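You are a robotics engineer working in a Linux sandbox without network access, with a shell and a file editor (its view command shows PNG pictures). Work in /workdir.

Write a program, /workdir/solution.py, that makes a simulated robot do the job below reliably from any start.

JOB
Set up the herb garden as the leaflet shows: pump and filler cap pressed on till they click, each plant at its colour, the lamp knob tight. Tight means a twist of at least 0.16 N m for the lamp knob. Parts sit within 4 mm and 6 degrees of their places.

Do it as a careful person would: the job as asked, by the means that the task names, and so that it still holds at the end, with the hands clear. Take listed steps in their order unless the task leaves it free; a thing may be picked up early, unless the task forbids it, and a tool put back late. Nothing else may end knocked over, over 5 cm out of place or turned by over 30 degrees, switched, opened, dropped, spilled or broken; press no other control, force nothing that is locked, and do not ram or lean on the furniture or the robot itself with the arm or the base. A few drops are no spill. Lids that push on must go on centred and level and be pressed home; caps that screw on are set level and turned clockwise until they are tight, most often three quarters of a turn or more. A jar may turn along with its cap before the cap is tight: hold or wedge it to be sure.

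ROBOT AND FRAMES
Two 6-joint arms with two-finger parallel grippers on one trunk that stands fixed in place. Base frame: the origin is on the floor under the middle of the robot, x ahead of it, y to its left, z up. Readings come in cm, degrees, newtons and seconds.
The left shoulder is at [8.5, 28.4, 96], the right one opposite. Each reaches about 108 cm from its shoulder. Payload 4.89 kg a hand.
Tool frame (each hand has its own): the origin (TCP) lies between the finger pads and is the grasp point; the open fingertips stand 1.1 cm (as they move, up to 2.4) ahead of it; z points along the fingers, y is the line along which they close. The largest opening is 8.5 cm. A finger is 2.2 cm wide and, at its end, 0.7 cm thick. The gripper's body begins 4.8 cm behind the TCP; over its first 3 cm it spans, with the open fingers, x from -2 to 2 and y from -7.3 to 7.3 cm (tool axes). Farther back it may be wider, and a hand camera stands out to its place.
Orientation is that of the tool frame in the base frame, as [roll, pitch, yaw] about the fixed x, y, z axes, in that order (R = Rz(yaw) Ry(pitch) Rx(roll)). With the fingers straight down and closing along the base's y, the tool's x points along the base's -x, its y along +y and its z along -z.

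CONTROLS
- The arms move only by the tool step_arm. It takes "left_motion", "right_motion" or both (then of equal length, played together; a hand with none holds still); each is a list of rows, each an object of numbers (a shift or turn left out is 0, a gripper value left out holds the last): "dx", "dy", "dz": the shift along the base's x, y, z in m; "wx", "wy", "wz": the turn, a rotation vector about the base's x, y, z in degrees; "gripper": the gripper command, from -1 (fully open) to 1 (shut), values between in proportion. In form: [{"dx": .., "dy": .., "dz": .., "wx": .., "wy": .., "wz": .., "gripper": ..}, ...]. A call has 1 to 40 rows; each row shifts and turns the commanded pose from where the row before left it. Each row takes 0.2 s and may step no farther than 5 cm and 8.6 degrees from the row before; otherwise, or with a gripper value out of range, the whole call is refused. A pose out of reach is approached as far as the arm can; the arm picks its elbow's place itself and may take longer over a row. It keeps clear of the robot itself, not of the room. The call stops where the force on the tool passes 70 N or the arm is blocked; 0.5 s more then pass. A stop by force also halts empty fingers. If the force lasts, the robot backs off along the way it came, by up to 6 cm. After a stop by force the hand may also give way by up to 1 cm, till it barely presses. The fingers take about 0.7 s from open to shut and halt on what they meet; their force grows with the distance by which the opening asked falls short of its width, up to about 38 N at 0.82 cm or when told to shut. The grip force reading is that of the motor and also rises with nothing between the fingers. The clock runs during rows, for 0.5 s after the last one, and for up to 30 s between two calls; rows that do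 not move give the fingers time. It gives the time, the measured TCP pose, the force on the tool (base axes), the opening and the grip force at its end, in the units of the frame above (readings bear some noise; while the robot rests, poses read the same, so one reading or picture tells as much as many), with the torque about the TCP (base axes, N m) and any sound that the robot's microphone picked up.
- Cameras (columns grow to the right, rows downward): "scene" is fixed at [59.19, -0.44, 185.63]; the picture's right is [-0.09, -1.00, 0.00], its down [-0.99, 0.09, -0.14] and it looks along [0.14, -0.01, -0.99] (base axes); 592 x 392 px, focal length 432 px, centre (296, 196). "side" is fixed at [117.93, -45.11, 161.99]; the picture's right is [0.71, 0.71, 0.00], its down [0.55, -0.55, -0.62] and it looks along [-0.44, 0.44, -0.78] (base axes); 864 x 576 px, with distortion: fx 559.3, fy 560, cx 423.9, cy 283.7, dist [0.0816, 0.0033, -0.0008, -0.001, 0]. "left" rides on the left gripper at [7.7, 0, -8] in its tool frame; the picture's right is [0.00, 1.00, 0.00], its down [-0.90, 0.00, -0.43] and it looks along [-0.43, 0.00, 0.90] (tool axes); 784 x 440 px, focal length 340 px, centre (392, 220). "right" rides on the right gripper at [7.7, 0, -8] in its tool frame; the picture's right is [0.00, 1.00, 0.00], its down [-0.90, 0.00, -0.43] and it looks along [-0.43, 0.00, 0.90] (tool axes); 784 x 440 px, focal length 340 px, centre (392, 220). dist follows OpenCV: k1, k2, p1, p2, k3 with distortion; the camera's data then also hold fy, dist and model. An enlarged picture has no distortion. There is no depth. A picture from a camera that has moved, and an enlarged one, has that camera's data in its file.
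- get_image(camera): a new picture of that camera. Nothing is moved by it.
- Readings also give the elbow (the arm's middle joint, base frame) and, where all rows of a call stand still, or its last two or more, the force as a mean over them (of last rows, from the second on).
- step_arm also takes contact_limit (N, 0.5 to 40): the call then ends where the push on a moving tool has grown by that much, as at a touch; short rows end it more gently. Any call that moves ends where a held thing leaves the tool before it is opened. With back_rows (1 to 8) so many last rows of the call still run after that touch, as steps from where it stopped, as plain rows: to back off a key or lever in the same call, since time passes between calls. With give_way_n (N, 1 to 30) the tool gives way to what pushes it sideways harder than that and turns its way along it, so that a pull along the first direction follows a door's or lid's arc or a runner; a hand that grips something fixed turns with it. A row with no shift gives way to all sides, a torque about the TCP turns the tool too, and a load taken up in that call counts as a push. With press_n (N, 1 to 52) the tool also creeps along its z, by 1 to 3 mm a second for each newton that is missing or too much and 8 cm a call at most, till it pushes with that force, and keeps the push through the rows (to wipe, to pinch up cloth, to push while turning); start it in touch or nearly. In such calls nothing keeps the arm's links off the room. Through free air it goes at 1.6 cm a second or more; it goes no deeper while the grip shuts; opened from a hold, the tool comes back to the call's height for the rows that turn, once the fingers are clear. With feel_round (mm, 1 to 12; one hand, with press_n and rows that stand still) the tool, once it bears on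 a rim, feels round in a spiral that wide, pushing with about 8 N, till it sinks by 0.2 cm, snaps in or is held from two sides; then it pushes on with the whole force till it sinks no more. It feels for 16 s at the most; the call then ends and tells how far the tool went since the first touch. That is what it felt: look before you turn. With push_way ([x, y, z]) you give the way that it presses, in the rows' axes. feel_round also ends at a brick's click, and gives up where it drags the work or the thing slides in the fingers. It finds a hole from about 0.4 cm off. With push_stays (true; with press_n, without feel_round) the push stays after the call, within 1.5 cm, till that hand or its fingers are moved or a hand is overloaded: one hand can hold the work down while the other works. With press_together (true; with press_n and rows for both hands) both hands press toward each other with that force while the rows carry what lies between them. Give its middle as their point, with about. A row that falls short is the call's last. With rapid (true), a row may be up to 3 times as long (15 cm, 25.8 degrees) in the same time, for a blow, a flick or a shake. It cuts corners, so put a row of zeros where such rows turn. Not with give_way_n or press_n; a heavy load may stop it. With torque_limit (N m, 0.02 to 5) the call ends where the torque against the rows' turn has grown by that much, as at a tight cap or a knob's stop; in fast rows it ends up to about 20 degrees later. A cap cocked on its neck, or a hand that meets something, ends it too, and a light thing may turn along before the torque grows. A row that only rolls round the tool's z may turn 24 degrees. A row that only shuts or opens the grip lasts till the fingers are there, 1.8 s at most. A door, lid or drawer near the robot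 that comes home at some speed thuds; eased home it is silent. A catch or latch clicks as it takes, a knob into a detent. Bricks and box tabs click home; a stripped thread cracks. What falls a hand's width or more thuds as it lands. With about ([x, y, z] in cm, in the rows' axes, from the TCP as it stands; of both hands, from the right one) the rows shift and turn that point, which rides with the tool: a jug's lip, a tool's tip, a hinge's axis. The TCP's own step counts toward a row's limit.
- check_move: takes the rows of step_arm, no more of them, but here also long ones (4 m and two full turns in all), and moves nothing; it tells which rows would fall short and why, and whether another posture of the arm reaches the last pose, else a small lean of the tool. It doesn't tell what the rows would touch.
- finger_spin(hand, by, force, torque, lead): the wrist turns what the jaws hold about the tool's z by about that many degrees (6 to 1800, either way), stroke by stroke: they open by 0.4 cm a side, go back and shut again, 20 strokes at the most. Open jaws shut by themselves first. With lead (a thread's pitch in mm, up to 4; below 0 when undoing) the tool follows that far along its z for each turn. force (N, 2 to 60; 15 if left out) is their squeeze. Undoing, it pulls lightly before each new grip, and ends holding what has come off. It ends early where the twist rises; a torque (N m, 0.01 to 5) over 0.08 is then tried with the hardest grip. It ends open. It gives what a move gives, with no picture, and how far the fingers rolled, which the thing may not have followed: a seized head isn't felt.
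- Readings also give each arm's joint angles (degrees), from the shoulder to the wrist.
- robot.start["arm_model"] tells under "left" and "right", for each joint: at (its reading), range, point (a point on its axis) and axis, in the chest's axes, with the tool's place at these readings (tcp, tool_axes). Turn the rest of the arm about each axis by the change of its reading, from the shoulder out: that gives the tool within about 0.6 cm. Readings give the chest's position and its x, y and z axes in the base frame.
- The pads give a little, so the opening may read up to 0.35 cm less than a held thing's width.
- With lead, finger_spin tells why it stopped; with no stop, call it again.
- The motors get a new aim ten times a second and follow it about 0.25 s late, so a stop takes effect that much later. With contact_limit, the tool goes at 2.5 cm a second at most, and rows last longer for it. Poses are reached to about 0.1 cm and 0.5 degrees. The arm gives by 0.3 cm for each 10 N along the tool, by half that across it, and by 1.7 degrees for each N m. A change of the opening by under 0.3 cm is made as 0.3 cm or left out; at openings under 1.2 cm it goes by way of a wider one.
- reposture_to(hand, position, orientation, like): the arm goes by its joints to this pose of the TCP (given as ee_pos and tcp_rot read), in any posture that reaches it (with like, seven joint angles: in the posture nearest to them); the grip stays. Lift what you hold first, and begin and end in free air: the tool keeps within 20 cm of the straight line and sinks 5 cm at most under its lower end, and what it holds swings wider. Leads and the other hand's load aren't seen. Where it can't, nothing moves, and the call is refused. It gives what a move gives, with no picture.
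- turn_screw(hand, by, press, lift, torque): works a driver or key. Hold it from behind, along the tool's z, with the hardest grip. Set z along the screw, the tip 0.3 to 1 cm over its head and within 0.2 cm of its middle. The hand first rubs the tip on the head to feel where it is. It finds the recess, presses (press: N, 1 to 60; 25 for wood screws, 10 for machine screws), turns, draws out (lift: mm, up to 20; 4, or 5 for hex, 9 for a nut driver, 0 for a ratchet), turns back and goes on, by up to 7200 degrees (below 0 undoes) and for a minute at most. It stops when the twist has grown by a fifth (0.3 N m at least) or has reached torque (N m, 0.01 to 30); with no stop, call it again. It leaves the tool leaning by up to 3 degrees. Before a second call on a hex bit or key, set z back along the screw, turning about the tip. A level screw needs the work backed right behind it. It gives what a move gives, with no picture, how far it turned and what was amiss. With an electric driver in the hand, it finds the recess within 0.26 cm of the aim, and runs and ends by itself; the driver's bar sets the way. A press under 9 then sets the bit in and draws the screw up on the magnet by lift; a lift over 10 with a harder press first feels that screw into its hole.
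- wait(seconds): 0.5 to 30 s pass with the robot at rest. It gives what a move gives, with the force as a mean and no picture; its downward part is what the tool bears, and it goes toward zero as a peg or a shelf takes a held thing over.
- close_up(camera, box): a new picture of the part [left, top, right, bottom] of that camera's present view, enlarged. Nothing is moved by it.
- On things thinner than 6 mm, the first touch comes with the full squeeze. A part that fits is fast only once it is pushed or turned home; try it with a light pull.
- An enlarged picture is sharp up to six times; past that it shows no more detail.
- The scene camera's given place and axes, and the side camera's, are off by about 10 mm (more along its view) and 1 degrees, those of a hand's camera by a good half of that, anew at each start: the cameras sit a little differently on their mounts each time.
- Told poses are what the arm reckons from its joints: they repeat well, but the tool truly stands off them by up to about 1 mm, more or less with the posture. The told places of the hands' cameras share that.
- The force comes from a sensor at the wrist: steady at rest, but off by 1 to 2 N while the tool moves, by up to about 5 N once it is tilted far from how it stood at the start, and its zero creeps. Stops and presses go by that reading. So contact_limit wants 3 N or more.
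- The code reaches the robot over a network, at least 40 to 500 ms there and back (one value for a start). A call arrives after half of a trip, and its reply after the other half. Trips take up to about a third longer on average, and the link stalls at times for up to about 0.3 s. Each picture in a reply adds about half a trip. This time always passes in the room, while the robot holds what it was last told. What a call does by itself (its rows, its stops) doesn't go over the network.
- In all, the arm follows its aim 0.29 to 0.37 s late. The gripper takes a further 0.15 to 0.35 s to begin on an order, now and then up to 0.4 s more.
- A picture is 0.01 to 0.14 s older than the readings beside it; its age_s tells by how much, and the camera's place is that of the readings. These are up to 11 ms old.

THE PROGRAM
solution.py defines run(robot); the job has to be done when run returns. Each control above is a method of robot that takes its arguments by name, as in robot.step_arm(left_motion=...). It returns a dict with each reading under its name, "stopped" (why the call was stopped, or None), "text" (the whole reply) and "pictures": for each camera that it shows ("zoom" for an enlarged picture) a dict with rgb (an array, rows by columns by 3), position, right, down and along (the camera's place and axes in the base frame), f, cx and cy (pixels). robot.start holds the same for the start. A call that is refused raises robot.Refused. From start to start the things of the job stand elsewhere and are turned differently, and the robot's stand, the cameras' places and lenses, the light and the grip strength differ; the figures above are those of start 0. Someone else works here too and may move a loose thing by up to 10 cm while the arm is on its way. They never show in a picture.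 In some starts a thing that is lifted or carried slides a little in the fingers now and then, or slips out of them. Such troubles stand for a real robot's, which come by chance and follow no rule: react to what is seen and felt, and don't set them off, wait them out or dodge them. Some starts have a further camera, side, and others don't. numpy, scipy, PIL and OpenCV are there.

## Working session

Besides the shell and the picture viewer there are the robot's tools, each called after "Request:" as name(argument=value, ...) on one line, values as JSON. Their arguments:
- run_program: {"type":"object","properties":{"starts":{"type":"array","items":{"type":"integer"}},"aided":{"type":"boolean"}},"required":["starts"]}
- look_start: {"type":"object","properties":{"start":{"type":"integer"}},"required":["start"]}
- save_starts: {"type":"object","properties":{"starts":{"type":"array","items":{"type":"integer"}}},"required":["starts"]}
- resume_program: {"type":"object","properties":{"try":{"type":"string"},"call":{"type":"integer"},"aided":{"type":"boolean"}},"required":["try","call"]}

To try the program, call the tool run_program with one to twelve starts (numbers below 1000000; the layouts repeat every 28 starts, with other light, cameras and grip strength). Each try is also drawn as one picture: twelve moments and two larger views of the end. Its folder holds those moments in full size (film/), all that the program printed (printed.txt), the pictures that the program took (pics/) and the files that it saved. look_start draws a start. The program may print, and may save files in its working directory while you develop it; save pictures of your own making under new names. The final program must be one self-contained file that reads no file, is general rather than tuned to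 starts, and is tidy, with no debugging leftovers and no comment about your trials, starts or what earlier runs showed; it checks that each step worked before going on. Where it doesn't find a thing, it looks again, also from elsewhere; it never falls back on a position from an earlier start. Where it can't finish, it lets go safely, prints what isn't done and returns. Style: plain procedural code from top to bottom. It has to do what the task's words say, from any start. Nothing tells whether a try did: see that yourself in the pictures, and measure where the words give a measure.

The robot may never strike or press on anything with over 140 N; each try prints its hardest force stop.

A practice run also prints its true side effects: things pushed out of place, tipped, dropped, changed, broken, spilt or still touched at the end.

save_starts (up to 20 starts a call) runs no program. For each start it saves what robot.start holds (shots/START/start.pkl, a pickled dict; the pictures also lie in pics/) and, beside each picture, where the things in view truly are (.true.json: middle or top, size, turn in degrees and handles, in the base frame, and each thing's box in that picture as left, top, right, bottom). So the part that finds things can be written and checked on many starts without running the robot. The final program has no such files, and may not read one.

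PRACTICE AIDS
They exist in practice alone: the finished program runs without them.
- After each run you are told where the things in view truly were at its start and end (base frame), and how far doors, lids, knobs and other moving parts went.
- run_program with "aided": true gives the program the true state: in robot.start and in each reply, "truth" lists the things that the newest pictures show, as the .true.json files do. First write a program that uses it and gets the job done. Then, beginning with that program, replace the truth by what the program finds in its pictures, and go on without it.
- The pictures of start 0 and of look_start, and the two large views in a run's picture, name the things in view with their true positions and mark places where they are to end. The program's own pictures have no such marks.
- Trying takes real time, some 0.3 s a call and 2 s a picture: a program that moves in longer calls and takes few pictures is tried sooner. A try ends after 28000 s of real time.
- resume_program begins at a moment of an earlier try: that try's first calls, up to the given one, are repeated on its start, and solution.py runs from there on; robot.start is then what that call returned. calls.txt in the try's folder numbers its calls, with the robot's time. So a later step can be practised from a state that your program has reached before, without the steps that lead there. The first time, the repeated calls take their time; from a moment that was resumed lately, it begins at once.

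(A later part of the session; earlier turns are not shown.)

```bash
cd /workdir; ls; wc -l src/*; cat src/a_shapes.py
```

```text
build.py
cal4.pkl
dev.py
devlib.py
e1.py
e2.py
e3.py
e4.py
e5.py
e6.py
layouts.pkl
lg.sh
m0.pkl
m1.py
m2.py
m3.py
m4.py
m5.py
m6.py
mont.py
p1.txt
p2.txt
pics
plan0.py
plan1.py
runs
shots
show.py
solution.py
src
start0
sub.py
t1.py
t2.py
t3.py
t4.py
t5.py
t6.py
t7.py
t8.py
t9.py
v
vis0.py
x1.py
  208 src/a_shapes.py
  255 src/b_vision.py
  175 src/c_motion.py
  200 src/d_find.py
  202 src/e_handle.py
  141 src/f_steps.py
 1181 total
"""Set up the herb garden in the leaflet's order.

Lengths are in cm, angles in degrees, and a pose is a 4 x 4 matrix in the base frame. Each part has a model of its
shape and colours, with the origin at the middle of its foot. A part is found by sliding that model over a picture
and measured by fitting its outline to the picture's edges.
"""
import cv2
import numpy as np
from scipy.optimize import least_squares, linear_sum_assignment
from scipy.spatial.transform import Rotation

X, Y, Z = np.eye(3)


class Trouble(Exception):
    """A step did not go as it should."""


class Slipped(Trouble):
    """A part left the fingers."""


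# ---------------------------------------------------------------- geometry

def frame(position=(0, 0, 0), turn=(0, 0, 0)):
    """The pose at this position, turned by this rotation vector."""
    pose = np.eye(4)
    pose[:3, :3] = Rotation.from_rotvec(np.radians(turn)).as_matrix()
    pose[:3, 3] = position
    return pose


def upright(position, yaw=0.0):
    return frame(position, yaw * Z)


def shifted(pose, shift):
    return frame(shift) @ pose


def turned(pose, turn, pivot):
    return frame(pivot, turn) @ frame(-np.asarray(pivot)) @ pose


def carry(pose, points):
    return np.asarray(points, float) @ pose[:3, :3].T + pose[:3, 3]


def inverse(pose):
    return np.linalg.inv(pose)


def yaw_of(pose):
    return np.degrees(np.arctan2(pose[1, 0], pose[0, 0]))


def tilt_of(pose):
    return np.degrees(np.arccos(np.clip(pose[2, 2], -1, 1)))


def difference(start, goal):
    """The shift and the turn that lead from one pose to another."""
    turn = Rotation.from_matrix(goal[:3, :3] @ start[:3, :3].T).as_rotvec()
    return goal[:3, 3] - start[:3, 3], np.degrees(turn)


def distance(pose, other):
    return np.linalg.norm(pose[:3, 3] - other[:3, 3])


def disc(radius, *heights, x=0.0, y=0.0):
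    angle = np.radians(np.arange(0, 360, 7.5))
    return np.array([(x + radius * np.cos(a), y + radius * np.sin(a), z) for z in heights for a in angle])


def slab(depth, width, *heights, x=0.0, y=0.0, corner=0.0):
    """The outline of a box with rounded corners."""
    points = []
    for z in heights:
        for quarter, (sx, sy) in enumerate([(1, 1), (-1, 1), (-1, -1), (1, -1)]):
            for a in np.radians(90 * quarter + np.linspace(0, 90, 5 if corner else 1)):
                points.append((x + sx * (depth / 2 - corner) + corner * np.cos(a),
                               y + sy * (width / 2 - corner) + corner * np.sin(a), z))
    return np.array(points)


# ---------------------------------------------------------------- the parts

TABLE_HEIGHT = 74.0
TANK_TOP, SEAT_TOP, PEG_TOP, LEDGE = 8.3, 0.8, 1.55, 7.4
SOCKET_X, SOCKET_FLOOR = 8.7, 4.3
DECK_TOP, NECK_TOP, CAP_FOOT = 0.6, 2.2, 1.0
FLANGE, BASKET_TOP, PLUG_TOP, PLUG_FOOT = 4.0, 4.8, 5.6, 0.4
SHOULDER, TENON_TOP, STUD_TOP = 17.37, 19.0, 20.15
HUB_TOP, KNOB_TOP = 1.8, 1.4
BASKET_RACK_TOP, PLANT_RACK_TOP, BLOCK_TOP, HOLDER_FLOOR = 4.44, 3.44, 3.52, 0.4
RINGS = [((0, -11.5), "orange"), ((3.6, -5.8), "green"), ((-3.6, -5.8), "purple"),
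         ((3.6, 5.8), "purple"), ((-3.6, 5.8), "green"), ((0, 11.5), "orange")]
RACK_HOLES = [(x, y) for y in (-6.2, 0, 6.2) for x in (-3.1, 3.1)]

CONTRAST = np.array([(0.33, 0.33, 0.33), (1.2, 0, -1.2), (-0.7, 1.4, -0.7)]).T

# A colour: its ranges of warmth, tint and brightness.
COLOURS = {
    "wood": ((0.13, 0.36), (-0.045, 0.08), (32, 260)),
    "white": ((-0.08, 0.08), (-0.07, 0.07), (88, 400)),
    "grey": ((-0.07, 0.06), (-0.07, 0.07), (36, 115)),
    "black": ((-0.10, 0.22), (-0.07, 0.06), (-50, 50)),
    "hollow": ((-0.10, 0.25), (-0.07, 0.07), (-50, 92)),
    "blue": ((-1, -0.13), (-0.25, 0.15), (10, 400)),
    "rack": ((-0.12, 0.08), (0.06, 0.28), (10, 120)),
    "green": ((-0.12, 0.2), (0.25, 1), (15, 400)),
    "purple": ((-0.15, 0.13), (-1, -0.14), (15, 400)),
    "orange": ((0.24, 1), (-0.2, -0.01), (40, 400)),
    "soil": ((0.07, 0.24), (-0.09, 0.03), (5, 115)),
    "glass": ((-0.04, 0.145), (-0.02, 0.1), (45, 170)),
    "metal": ((-0.04, 0.17), (-0.05, 0.05), (45, 400)),
}

# A look: convex pieces from the lowest to the highest, each with its colour and whether its area and its edge count.
PLUG = [(np.r_[disc(0.74, 0), disc(1.0, 2.8), disc(1.1, PLUG_TOP)], "soil", "area edge")]
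LEAF = np.array([(0.1, 0, -0.1), (0.45, 0.28, 0), (0.45, -0.28, 0), (1, 0, 0.1)])
LOOKS = {
    "leaflet": [(np.r_[slab(0, 42, 0.4), slab(0, 42, 10.4, x=5)], "white", "area edge"),
                (np.r_[slab(0, 44, 9.4, x=4.5), slab(0, 44, 28.5, x=14)], None, "")],
    "tank": [(slab(3.4, 3.95, 0, TANK_TOP, x=SOCKET_X), "white", "area"),
             (slab(14, 30, 0.1, TANK_TOP, corner=0.6), "white", "area edge"),
             (slab(1.47, 2.11, TANK_TOP, x=SOCKET_X), "hollow", "area edge"),
             (disc(2.0, SEAT_TOP), "hollow", "edge")],
    "deck": [(slab(13, 29, DECK_TOP), "grey", "area")]
    + [(disc(2.55, DECK_TOP, x=x, y=y), colour, "area edge") for (x, y), colour in RINGS]
    + [(disc(1.75, DECK_TOP, x=x, y=y), None, "") for (x, y), _ in RINGS]
    + [(disc(1.85, DECK_TOP, NECK_TOP + 0.3), None, "")],
    "basket rack": [(slab(12.35, 18.93, 0, BASKET_RACK_TOP, corner=0.6), "rack", "edge"),
                    (slab(12.35, 18.93, BASKET_RACK_TOP, corner=0.6), "rack", "area")]
    + [(disc(1.9, BASKET_RACK_TOP, BASKET_RACK_TOP + 0.8, x=x, y=y), None, "") for x, y in RACK_HOLES],
    "plant rack": [(slab(12.35, 18.93, 0, PLANT_RACK_TOP, corner=0.6), "rack", "edge"),
                   (slab(12.35, 18.93, PLANT_RACK_TOP, corner=0.6), "rack", "area")]
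    + [(disc(1.2, PLANT_RACK_TOP, 6, x=x, y=y), None, "") for x, y in RACK_HOLES],
    "block": [(slab(6.76, 6.76, 0, BLOCK_TOP, corner=0.6), "rack", "area edge"),
              (slab(1.9, 2.3, BLOCK_TOP, STUD_TOP), None, "")],
    "pump": [(np.r_[disc(1.8, 0.05, 3.15), disc(1.6, 3.35)], "black", "area edge"),
             (disc(0.4, 3.35, 4.33), "blue", "area edge")],
    "cap": [(np.r_[disc(1.83, 0.03, 1.32), disc(1.68, 1.47)], "blue", "area edge")],
    "basket": [(np.r_[disc(1.05, 0), disc(1.5, FLANGE)], "white", "area"),
               (disc(1.8, FLANGE, BASKET_TOP), "white", "area edge"),
               (disc(1.3, BASKET_TOP), None, "")],
    "seed plug": PLUG,
    "basil": PLUG + [(carry(upright(height * Z, yaw), LEAF * size), "purple", "area")
                     for height, yaw, size in [(7.5, 0, 1.9), (7.5, 180, 1.9), (8.7, 90, 1.65), (8.7, 270, 1.65)]],
    "rosemary": PLUG + [(np.r_[disc(0.8, 6.8), disc(0.6, 10.8)], None, "")],
    "dome": [(np.r_[disc(2.17, 0, 3.1), disc(1.8, 3.7)], "glass", "edge"), (disc(1.9, 3.6), "glass", "area")],
    "post": [(slab(1.42, 2.0, 0, SHOULDER), "metal", "area edge"), (slab(1.42, 2.0, SHOULDER), "white", "edge"),
             (slab(1.0, 1.4, SHOULDER, TENON_TOP), "grey", "edge"), (slab(1.0, 1.4, TENON_TOP), "white", "edge"),
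             (disc(0.3, TENON_TOP + 0.15, STUD_TOP), "metal", "edge")],
    "lamp": [(slab(5.6, 23, 0.2, 1.4, x=-8.7, corner=0.5), "white", "area"),
             (slab(5, 2.6, 0.2, 1.6, x=-3.9), "white", "area"),
             (slab(3.0, 3.4, 0.1, HUB_TOP - 0.05, corner=0.4), "white", "area"),
             (slab(1.06, 1.46, HUB_TOP), "hollow", "area edge")]
    + [(slab(3.22, 0.2, 1.6, x=-8.7, y=y), "hollow", "edge") for y in np.arange(-9, 9.1, 1.2)],
    "knob": [(disc(1.38, 0.1, KNOB_TOP), "black", "area edge"), (disc(0.32, KNOB_TOP), "black", "edge")],
}
LOOKS["full rack"] = LOOKS["basket rack"] + [(points + (x, y, HOLDER_FLOOR), colour, use)
                                             for x, y in RACK_HOLES for points, colour, use in LOOKS["basket"][1:]]

# The turn after which a thing looks the same again. Things that are not listed are round.
PERIODS = {"leaflet": 180, "tank": 180, "deck": 180, "basket rack": 180, "plant rack": 180, "block": 90, "post": 180,
           "lamp": 360, "basil": 180}
KEYED = ("deck", "post", "lamp")

# The room that a part takes: boxes as middle x, y, half depth, half width, added radius, foot and top.
SOLIDS = {
    "leaflet": [(x + 8, 0, 8, 21, 0, 0, 2 * x + 4) for x in np.arange(0, 14, 2.0)],
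    "tank": [(x, 0, 0.4, 15, 0, 0, TANK_TOP) for x in (-6.6, 6.6)]
    + [(0, y, 7, 0.4, 0, 0, TANK_TOP) for y in (-14.6, 14.6)] + [(SOCKET_X, 0, 1.7, 2, 0, 0, TANK_TOP)],
    "deck": [(0, 0, 6.5, 14.5, 0, 0, DECK_TOP), (0, 0, 0, 0, 1.5, 0, NECK_TOP)],
    "basket rack": [(0, 0, 6.2, 9.5, 0, 0, BASKET_RACK_TOP)],
    "plant rack": [(0, 0, 6.2, 9.5, 0, 0, PLANT_RACK_TOP)],
    "block": [(0, 0, 2.8, 2.8, 0.6, 0, BLOCK_TOP)],
    "pump": [(0, 0, 0, 0, 1.8, 0, 3.35), (0, 0, 0, 0, 0.4, 3.35, 4.35)],
    "cap": [(0, 0, 0, 0, 1.83, 0, 1.5)],
    "basket": [(0, 0, 0, 0, 1.4, 0, FLANGE), (0, 0, 0, 0, 1.8, FLANGE, BASKET_TOP)],
    "seed plug": [(0, 0, 0, 0, 1.1, 0, PLUG_TOP)],
    "basil": [(0, 0, 0, 0, 1.1, 0, PLUG_TOP), (0, 0, 0, 0, 1.8, 7.2, 8.8)],
    "rosemary": [(0, 0, 0, 0, 1.1, 0, PLUG_TOP), (0, 0, 0, 0, 0.9, PLUG_TOP, 10.6)],
    "dome": [(0, 0, 0, 0, 2.2, 0, 3.7)],
    "post": [(0, 0, 0.7, 1.0, 0, 0, TENON_TOP), (0, 0, 0, 0, 0.3, TENON_TOP, STUD_TOP)],
    "lamp": [(-8.7, 0, 2.8, 11.5, 0, 0, 1.6), (-3.7, 0, 2.3, 1.3, 0, 0, 1.6), (0, 0, 1.5, 1.7, 0, 0, HUB_TOP)],
    "knob": [(0, 0, 0, 0, 1.4, 0, KNOB_TOP)],
}

# What is known so far.
now = {}        # the robot and its latest readings
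things = {}     # name: pose of each thing that stands somewhere
stands_on = {}  # name: the thing that it stands on or in, unless that is the table
sunk = {}       # name: how deep it stands in that thing
held = {}       # hand: the name of the part that it holds, its width, and its pose in the tool frame (grip)
gains = {}      # camera: factors that even out its colour cast and brightness
mounts = {}     # camera: shift and turn by which it sits off its told place
levels = {}     # hand: by how much it reads heights too high, judged by the table
table = {}      # its front, left and right edge


def kind(name):
    """'basket 3' is a 'basket'."""
    return name.rstrip(" 0123456789")
```

```bash
cd /workdir; cat src/b_vision.py src/c_motion.py
```

```text
# ---------------------------------------------------------------- pictures

def project(view, points, mount=None):
    """The pixels at which the view shows these points."""
    mount = mounts.get(view["camera"], np.zeros(6)) if mount is None else mount
    local = (carry(view["from_base"], points) - mount[:3]) @ frame(turn=mount[3:])[:3, :3].T
    return local[..., :2] / np.maximum(local[..., 2:], 0.5) * view["f"] + view["centre"]


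def eye(view):
    return carry(inverse(view["from_base"]), mounts.get(view["camera"], np.zeros(6))[:3])


def fingertip(width):
    """How far the fingertips stand ahead of the TCP at this opening."""
    return np.sqrt(5.715 ** 2 - (width / 2 - 0.6) ** 2) - 3.28


def fill(image, pixels, value=1):
    hull = cv2.convexHull(np.clip(pixels, -8000, 8000).astype(np.float32))
    cv2.fillConvexPoly(image, np.round(hull * 8).astype(np.int32), value, shift=3)


def make_view(camera, shown):
    """A picture, ready for measuring: even colours, the camera's data, and a mask of what the fingers leave free."""
    u, _, v = np.linalg.svd(np.array([shown["right"], shown["down"], shown["along"]], float))
    place = frame(shown["position"] - levels.get(camera, 0) * Z)
    place[:3, :3] = (u @ v).T
    rgb = cv2.GaussianBlur(np.asarray(shown["rgb"], np.float32), (0, 0), 0.7)
    if camera not in gains:
        red, green, blue = rgb.reshape(-1, 3).T + 1
        wood = (red > 1.1 * green) & (red < 1.5 * green) & (green > 1.25 * blue) & (green > 50)
        gains[camera] = np.array([125, 97, 65]) / np.median(rgb.reshape(-1, 3)[wood], axis=0)
    view = {"camera": camera, "from_base": inverse(place), "f": shown["f"],
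            "centre": np.array([shown["cx"], shown["cy"]]) - 0.5,
            "rgb": rgb * gains[camera].astype(np.float32), "free": np.ones(rgb.shape[:2], np.uint8)}
    if camera != "scene":
        half, tip = now[camera + "_width"] / 2, fingertip(now[camera + "_width"])
        margin = 0.12 if camera in mounts else 0.8
        pad = [(half, tip), (half + 0.7, tip), (half + 1.3, tip - 0.7), (half + 1.3, tip - 4), (half, tip - 4)]
        link = [(half + 0.2, tip - 3.9), (half + 3.2, tip - 4.5), (7, -6.5), (0.7, -6.5)]
        for side in (-1, 1):
            for shape, depth in ((pad, 1.1), (link, 1.5)):
                points = [(x, side * (y + dy), z + margin) for y, z in shape for dy in (-margin, margin)
                          for x in (-depth - margin, depth + margin)]
                fill(view["free"], project(view, carry(tool(camera), points)), 0)
    return view


def picture(camera):
    return make_view(camera, now["robot"].get_image(camera=camera)["pictures"][camera])


def enlarged(view, points):
    """A new, enlarged picture of the part of this view in which the points lie."""
    size = np.array(view["free"].shape[::-1])
    pixels = np.clip(project(view, points), 0, size)
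    half = size / 2 * np.clip(np.max(np.ptp(pixels, axis=0) / size), 0.2, 1)
    middle = np.clip((pixels.min(axis=0) + pixels.max(axis=0)) / 2, half, size - half)
    box = [int(v) for v in np.r_[middle - half, middle + half]]
    return make_view(view["camera"], now["robot"].close_up(camera=view["camera"], box=box)["pictures"]["zoom"])


def outline(name, pose, margin=0.0):
    """Points all over the surface of a thing's solids."""
    points = []
    for x, y, hx, hy, radius, foot, top in SOLIDS[kind(name)]:
        heights = np.linspace(foot, top + margin, int((top - foot) / 2) + 2)
        rim = disc(radius + margin, 0)[::4] if radius + margin else np.zeros((1, 3))
        for px in np.linspace(x - hx, x + hx, int(np.ceil(hx)) + 1):
            for py in np.linspace(y - hy, y + hy, int(np.ceil(hy)) + 1):
                points += [rim + (px, py, z) for z in heights]
    return carry(pose, np.concatenate(points))


def without(view, names):
    """The view with these known things, and what the hands hold, blanked out."""
    free = view["free"].copy()
    for name, pose in [(name, things[name]) for name in names] + [(held[hand]["name"], part_pose(hand)) for hand in held]:
        for points, _, _ in LOOKS[kind(name)]:
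            fill(free, project(view, carry(pose, points)), 0)
    return {**view, "free": free}


def likeness(rgb, colour):
    """How well each pixel has this colour, from 0 to 1."""
    red, green, blue = np.moveaxis(rgb, -1, 0)
    total = red + green + blue + 15
    values = ((red - blue) / total, (2 * green - red - blue) / total, total / 3 - 5)
    result = np.ones(total.shape, np.float32)
    for value, (low, high), soft in zip(values, COLOURS[colour], (0.04, 0.04, 14)):
        result *= np.clip(np.minimum(value - low, high - value) / soft + 0.5, 0, 1)
    return result


def pieces(look, pose, floor):
    """The pieces of a look, in the part's frame, as far as they stand above the floor that hides the rest."""
    for points, colour, use in look:
        heights = carry(pose, points)[:, 2]
        if heights.max() > floor + 0.2:
            yield points + np.outer(np.maximum(floor - heights, 0), pose[2, :3]), colour, use


def top_view(view, corner, size, per_cm):
    """The picture laid out on a level plane (rows along x, columns along y), and where it is valid."""
    grid = np.mgrid[0:size[0], 0:size[1], 0:1].transpose(1, 2, 3, 0)[:, :, 0] / per_cm + corner
    pixels = project(view, grid).astype(np.float32)
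    return (cv2.remap(view["rgb"], pixels, None, cv2.INTER_LINEAR),
            cv2.remap(view["free"], pixels, None, cv2.INTER_NEAREST).astype(np.float32))


def slide(view, look, poses, reach, floor, ground):
    """Slide the look, in each of these poses, over the view. Gives the best score and pose at every shift."""
    middle, camera = poses[0][:3, 3], eye(view)
    main = next(carry(poses[0], points) for points, _, use in pieces(look, poses[0], floor) if "area" in use)
    level = min(main[:, 2].max(), camera[2] - 4)
    per_cm = float(np.clip(70 / np.ptp(main, axis=0).max(), 3, 8 if max(reach) < 20 else 5))
    drawn = []
    for pose in poses:
        rays = [(carry(pose, points) - camera, colour, use) for points, colour, use in pieces(look, pose, floor)]
        drawn.append([((camera + ray * (level - camera[2]) / np.minimum(ray[:, 2:], -3) - middle)[:, :2] * per_cm,
                       colour, use) for ray, colour, use in rays])
    band = max(2, int(0.8 * per_cm))
    spots = np.concatenate([spots for shapes in drawn for spots, _, use in shapes if "area" in use])
    low = np.floor(spots.min(axis=0)).astype(int) - band - 1
    size = np.ceil(spots.max(axis=0)).astype(int) + band + 2 - low
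    steps = np.round(np.array(reach) * per_cm).astype(int)
    rgb, valid = top_view(view, np.r_[middle[:2] + (low - steps) / per_cm, level], size + 2 * steps, per_cm)
    colours = sorted({colour for _, colour, use in drawn[0] if "area" in use})
    masks = {colour: likeness(rgb, colour) * valid for colour in colours + [ground] * bool(ground)}

    def mean(colour, area):
        area = area.astype(np.float32)
        seen = cv2.matchTemplate(valid, area, cv2.TM_CCORR)
        return cv2.matchTemplate(masks[colour], area, cv2.TM_CCORR) / np.maximum(seen, 0.5 * area.sum() + 1)

    scores = []
    kernel = cv2.getStructuringElement(cv2.MORPH_ELLIPSE, (2 * band + 1, 2 * band + 1))
    for shapes in drawn:
        labels = np.zeros(size, np.uint8)
        for spots, colour, use in shapes:
            fill(labels, (spots - low)[:, ::-1], colours.index(colour) + 1 if "area" in use else 99)
        total, weights = 0.0, 1e-6
        for label, colour in enumerate(colours, 1):
            inside = (labels == label).astype(np.uint8)
            around = (cv2.dilate(inside, kernel) > inside) & (labels < 99)
            weight = inside.sum() ** 0.25
            total, weights = total + weight * (mean(colour, inside) - mean(colour, around)), weights + weight
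        score = total / weights
        if ground:
            body = (labels > 0).astype(np.uint8)
            score = score * (0.4 + 0.6 * mean(ground, cv2.dilate(body, kernel) > body))
        scores.append(score)
    return np.max(scores, axis=0), np.argmax(scores, axis=0), steps, per_cm


def search(view, look, poses, reach, floor=0.0, ground=None, count=1):
    """The places within reach of these poses where the view shows the look best, each as score and pose."""
    scores, best, steps, per_cm = slide(view, look, poses, reach, floor, ground)
    found = []
    for _ in range(count):
        peak = np.unravel_index(np.argmax(scores), scores.shape)
        shift = np.r_[(peak - steps) / per_cm, 0]
        if max(reach) > 2 and np.linalg.norm(shift) > 1:
            found += search(view, look, [shifted(pose, shift) for pose in poses], (2, 2), floor, ground)
        else:
            found.append((float(scores[peak]), shifted(poses[best[peak]], shift)))
        cv2.circle(scores, (int(peak[1]), int(peak[0])), int(3 * per_cm), -1, -1)
    return sorted(found, key=lambda entry: -entry[0])


def nearest_edges(view, pixels, normals, colour, span):
    """How far out along each normal, within the span, a thing of this colour ends, and whether an edge shows there."""
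    offsets = np.arange(-span - 2, span + 2.1, 0.5)
    lines = pixels[:, None] + offsets[None, :, None] * normals[:, None]
    rgb = np.mean([cv2.remap(view["rgb"], (lines + aside * normals[:, None, ::-1] * (1, -1)).astype(np.float32), None,
                             cv2.INTER_LINEAR, borderMode=cv2.BORDER_REPLICATE) for aside in (-1.3, 0, 1.3)], axis=0)
    change = np.linalg.norm((rgb[:, 2:] - rgb[:, :-2]) @ CONTRAST, axis=2)
    before, at, after = change[:, 2:-4], change[:, 3:-3], change[:, 4:-2]
    like = likeness(rgb, colour)
    merit = np.sqrt(at) * (0.15 + 0.25 * like[:, :-8] + np.maximum(like[:, :-8] - like[:, 8:], 0))
    merit *= (at >= before) * (at >= after) * np.exp(-0.5 * (offsets[4:-4] / span) ** 2)
    best = np.arange(len(pixels)), np.argmax(merit, axis=1)
    fine = 0.25 * (before - after)[best] / np.minimum((before - 2 * at + after)[best], -1e-6)
    return offsets[4:-4][best[1]] + np.clip(fine, -0.25, 0.25), (at[best] > 3) & (merit[best] > 0)


def edges(view, look, pose, floor, leeway):
    """Points on the look's outlines, their outward directions in the picture, and the nearest edges that it shows.

    Also gives for each point whether an edge was seen, and the size of a cm in pixels there."""
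    shapes = [(points, cv2.convexHull(project(view, carry(pose, points)).astype(np.float32), returnPoints=False)[:, 0],
               colour, use) for points, colour, use in pieces(look, pose, floor)]
    rims = [project(view, carry(pose, points[hull])).astype(np.float32) for points, hull, _, _ in shapes]
    rows = []
    for index, (points, hull, colour, use) in enumerate(shapes):
        if "edge" not in use or len(hull) < 3:
            continue
        free = view["free"].copy()
        for other, (_, _, other_colour, other_use) in enumerate(shapes):
            if other > index and other_use != "area" or other < index and other_colour == colour and "area" in use:
                fill(free, rims[other], 0)
        sides = np.roll(rims[index], -1, axis=0) - rims[index]
        lengths = np.linalg.norm(sides, axis=1) + 1e-6
        ends = np.cumsum(lengths)
        along = np.linspace(0, ends[-1], int(np.clip(ends[-1] / 4, 12, 160)) * 2 + 1)[1::2]
        k = np.searchsorted(ends, along)
        share = ((ends[k] - along) / lengths[k])[:, None]
        model = points[hull[k]] * share + points[np.roll(hull, -1)[k]] * (1 - share)
        tangent = sides[k] / lengths[k, None]
        normal = tangent[:, ::-1] * (1, -1)
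        pixels = project(view, carry(pose, model))
        scale = view["f"] / np.maximum(carry(view["from_base"] @ pose, model)[:, 2], 1)
        span = np.ceil(np.clip(leeway * np.median(scale), 2, 40))
        offset, seen = nearest_edges(view, pixels, normal, colour, span)
        near = (pixels[:, None] + np.array([-2, 2])[None, :, None] * normal[:, None]).astype(np.float32)
        shown = cv2.remap(free, near, None, cv2.INTER_NEAREST).all(axis=1)
        rows.append(np.c_[model, normal, pixels + offset[:, None] * normal, seen, scale][shown])
    rows = np.concatenate(rows) if rows else np.zeros((0, 9))
    return rows[:, :3], rows[:, 3:5], rows[:, 5:7], rows[:, 7] > 0, rows[:, 8]


def fit(views, look, pose, shifts, turns=(), floor=0.0, leeway=0.5, pivot=None, calibrate=False):
    """Shift and turn the pose, along and about these axes, till the look's outlines lie on the views' edges.

    Gives the pose and the share of the outline that agrees. To calibrate, the camera's mount is fitted as well."""
    camera = views[0]["camera"]
    pivot = pose[:3, 3] if pivot is None else pivot
    shifts, turns = np.reshape(shifts, (-1, 3)), np.reshape(turns, (-1, 3))
    values = np.zeros(len(shifts) + len(turns))
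    if calibrate:
        values = np.r_[values, mounts.setdefault(camera, np.zeros(6))]
    stiffness = np.r_[np.full(len(shifts), 1.0), np.full(len(values) - len(shifts), 0.1)]

    def posed(values):
        turn = values[len(shifts):len(shifts) + len(turns)] @ turns
        return shifted(turned(pose, turn, pivot), values[:len(shifts)] @ shifts)

    def misses(values):
        now_at, mount = posed(values), values[-6:] if calibrate else None
        return np.concatenate([np.sum((project(view, carry(now_at, model), mount) - pixels) * normal, axis=1)
                               for view, (model, normal, pixels, _, _) in zip(views, found)])

    for width in np.geomspace(leeway, 0.08, 5):
        found = [edges(view, look, posed(values), floor, width) for view in views]
        seen, scale = (np.concatenate([entry[k] for entry in found]) for k in (3, 4))
        if seen.sum() < 12:
            return pose, 0.0
        values = least_squares(lambda v: np.r_[misses(v)[seen], stiffness * v], values, loss="cauchy", max_nfev=12,
                               f_scale=max(0.5, 0.25 * width * np.median(scale))).x
        if calibrate:
            mounts[camera] = values[-6:]
    return posed(values), float(np.mean(seen & (np.abs(misses(values)) < np.maximum(0.8, 0.04 * scale))))


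# ---------------------------------------------------------------- the arms

SIDES = {"left": 1, "right": -1}
UPPER_AND_FOREARM, ARM_OFFSET, WRIST_LINK, HAND_LENGTH = 81.6, 13.4, 10.0, 24.2
CAMERA, CAMERA_AIM = np.array([7.7, 0, -8]), np.array([-0.35, 0, 0.94])
WIDE_OPEN = 8.5


def command(control, **arguments):
    reply = getattr(now["robot"], control)(**arguments)
    now.update(reply)
    return reply


def tool(hand):
    pose = frame(now[hand + "_ee_pos"] - levels.get(hand, 0) * Z)
    pose[:3, :3] = Rotation.from_euler("xyz", now[hand + "_tcp_rot"], degrees=True).as_matrix()
    return pose


def pointing(position, yaw, lean):
    """A tool pose whose fingers point down, leaned toward the yaw's direction, with the camera behind them."""
    return upright(position, yaw) @ frame(turn=(180 - lean) * Y)


def heading(pose):
    """The yaw of a tool pose."""
    return np.degrees(np.arctan2(-pose[0, 1], pose[1, 1]))


def backed(pose, length):
    return pose @ frame(-length * Z)


def viewpoint(point, length, yaw, lean):
    """The tool pose from which the hand's camera sees the point from that far."""
    pose = pointing((0, 0, 0), yaw, lean)
    return shifted(pose, point - carry(pose, CAMERA + length * CAMERA_AIM))


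def between(start, goals, stride, swing):
    """Tool poses on straight lines through the goals, a stride and a swing apart at most. The wrist never winds up."""
    poses = [start]
    for goal in goals:
        first, yaw = poses[-1], heading(goal) - heading(poses[-1])
        shift, lean = difference(first, turned(goal, -yaw * Z, goal[:3, 3]))
        count = int(np.ceil(max(np.linalg.norm(shift) / stride, (abs(yaw) + np.linalg.norm(lean)) / swing, 1)))
        for share in np.arange(1, count + 1) / count:
            pose = turned(turned(first, share * lean, first[:3, 3]), share * yaw * Z, first[:3, 3])
            poses.append(shifted(pose, share * shift))
    return poses


def play(hand, rows, **options):
    """Play the rows, and give the last reply."""
    for first in range(0, len(rows), 40):
        reply = command("step_arm", **{hand + "_motion": rows[first:first + 40]}, **options)
        if hand in held and now[hand + "_width"] < held[hand]["width"] - 0.45 or "left the tool" in str(reply["stopped"]):
            raise Slipped("the part slipped out of the fingers")
        if reply["stopped"]:
            break
    return reply


def move(hand, goals, stride=4.5, swing=8.0, rest=0, **options):
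    """Go through the goals on straight lines, then rest for some rows."""
    poses = between(tool(hand), goals, stride, swing)
    steps = [difference(start, goal) for start, goal in zip(poses, poses[1:])]
    rows = [dict(zip(("dx", "dy", "dz", "wx", "wy", "wz"), np.r_[shift / 100, turn].tolist())) for shift, turn in steps]
    return play(hand, rows + [{}] * rest, **options)


def set_opening(hand, opening):
    command("step_arm", **{hand + "_motion": [{"gripper": float(np.clip(1 - 2 * opening / WIDE_OPEN, -1, 1))}]})


def arm_base(hand):
    return np.add(now["chest position"], now["robot"].start["arm_model"][hand]["point"][0])


def wrist_joints(hand, pose):
    """Where the wrist's last and middle joint and the forearm's end are with the tool in this pose."""
    last = pose[:3, 3] - HAND_LENGTH * pose[:3, 2] - arm_base(hand)
    way = np.arctan2(last[1], last[0]) + SIDES[hand] * np.arcsin(ARM_OFFSET / max(np.hypot(*last[:2]), 20))
    across = np.array([-np.sin(way), np.cos(way), 0])
    link = np.cross(pose[:3, 2], across)
    middle = last - WRIST_LINK * link / np.linalg.norm(link)
    return arm_base(hand) + np.array([last, middle, middle - across * (last @ across)])


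def slack(hand, pose):
    """By how much the arm could stretch farther in this pose, or its forearm move out over the table's side."""
    forearm = wrist_joints(hand, pose)[2]
    room = SIDES[hand] * (table.get(hand, 100 * SIDES[hand]) - forearm[1])
    return min(UPPER_AND_FOREARM - np.linalg.norm(forearm - arm_base(hand)), room - 1.0, 140 - abs(heading(pose)))


def arm_balls(hand, pose):
    """Balls that fill the wrist and the forearm, in the base frame."""
    last, middle, forearm = wrist_joints(hand, pose)
    centres = np.r_[np.linspace(last, 1.3 * middle - 0.3 * last, 4), np.linspace(middle, forearm, 4),
                    np.linspace(forearm, 0.6 * forearm + 0.4 * arm_base(hand), 8)]
    return np.c_[centres, np.full(len(centres), 4.3)]


def hand_balls(opening):
    """Balls that fill the hand at this opening: x, y, z in the tool frame, and the radius."""
    half, tip = opening / 2, fingertip(opening)
    one_side = [(x, half + 0.36, tip - 0.36, 0.36) for x in (-0.74, 0, 0.74)]
    one_side += [(x, half + 0.63, tip - z, 0.63) for x in (-0.5, 0.5) for z in (1.2, 2.1, 3.0, 3.9)]
    one_side += [(x, half + 1.1, tip - 4.6, 0.9) for x in (-0.7, 0.7)]
    one_side += [(0, half + 2.5, tip - 5.2, 1.0), (0, half / 2 + 4.5, tip / 2 - 6.4, 1.1), (0, 6.2, -7.8, 1.3),
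                 (0, 1, -7, 2.1), (0, 2.5, -8.5, 2.1), (8.2, 1.1, -9.8, 1.8), (8.2, 3.3, -9.8, 1.8)]
    middle = [(-4.3, 0, -10.3, 2.3)] + [(0, 0, z, 4.2) for z in (-12, -16, -20, -24)]
    return np.r_[one_side, np.multiply(one_side, (1, -1, 1, 1)), middle]


def part_balls(name, pose):
    points = outline(name, pose)
    return np.c_[points, np.zeros(len(points))]


def clearance(hand, poses, balls, names, floor=-np.inf):
    """For each pose, the least gap from the balls that ride with it, and from the hand's arm, to those of the things'
    solids that stand above the floor. It is negative where the balls cut into the floor."""
    balls = np.array([np.r_[np.c_[carry(pose, balls[:, :3]), balls[:, 3]], arm_balls(hand, pose) if hand else balls[:0]]
                      for pose in poses])
    centres, radii = balls[..., :3], balls[..., 3]
    gaps = np.full(centres.shape[:2], 50.0)
    for name in names:
        local = carry(inverse(things[name]), centres)
        for x, y, hx, hy, radius, foot, top in SOLIDS[kind(name)]:
            if carry(things[name], (x, y, top))[2] > floor + 0.15:
                beyond = np.maximum(np.abs(local - (x, y, (foot + top) / 2)) - (hx, hy, (top - foot) / 2), 0)
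                aside = np.maximum(np.hypot(beyond[..., 0], beyond[..., 1]) - radius, 0)
                gaps = np.minimum(gaps, np.hypot(aside, beyond[..., 2]) - 0.01)
    above = (centres[..., 2] - radii).min(axis=1) - floor
    return np.where(above < 0, above, (gaps - radii).min(axis=1))


def raised(hand, pose, height):
    """The pose brought up to this height, and as much nearer to the arm's base as that needs."""
    pose = shifted(pose, max(height - pose[2, 3], 0) * Z)
    inward = (arm_base(hand) * (1, 0.6, 1) - pose[:3, 3]) * (1, 1, 0)
    for _ in range(20):
        if slack(hand, pose) < 0.3:
            pose = shifted(pose, inward / np.linalg.norm(inward))
    return pose


def travel(hand, goal, rest=2):
    """Go to the goal by the lowest way over the things that leaves room for the hand and what it holds."""
    start, balls = tool(hand), hand_balls(now[hand + "_width"])
    if hand in held:
        balls = np.r_[balls, part_balls(held[hand]["name"], held[hand]["grip"])]
    ends = np.minimum(clearance(hand, [start, goal], balls, things) - 0.3, 1.0)
    margin = 1.5 if distance(start, goal) > 3 or abs(heading(goal) - heading(start)) > 20 else ends.min()
    for height in min(start[2, 3], goal[2, 3]) + np.arange(0, 40, 1.5):
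        up, over = raised(hand, start, height), raised(hand, goal, height)
        legs = [(start, up, ends[0]), (up, over, margin), (over, goal, ends[1])]
        if all(clearance(hand, between(first, [last], 1.2, 6), balls, things, TABLE_HEIGHT).min() >= need
               for first, last, need in legs):
            stops = [last for first, last, _ in legs[:2] if not np.allclose(first, last)] + [shifted(goal, 0.3 * Z), goal]
            reply = move(hand, stops, stride=3.5 if hand in held else 4.5, rest=rest)
            if reply["stopped"] or distance(tool(hand), goal) > 1.0:
                raise Trouble(f"the {hand} arm did not get where it was sent")
            return
    raise Trouble(f"there is no free way for the {hand} arm")


def park(hand):
    """Take the hand out of the other one's way and out of the scene camera's view of the table."""
    travel(hand, pointing(arm_base(hand) * (1, 0.75, 1) + (37, 0, 8), 0, 0), rest=0)
```

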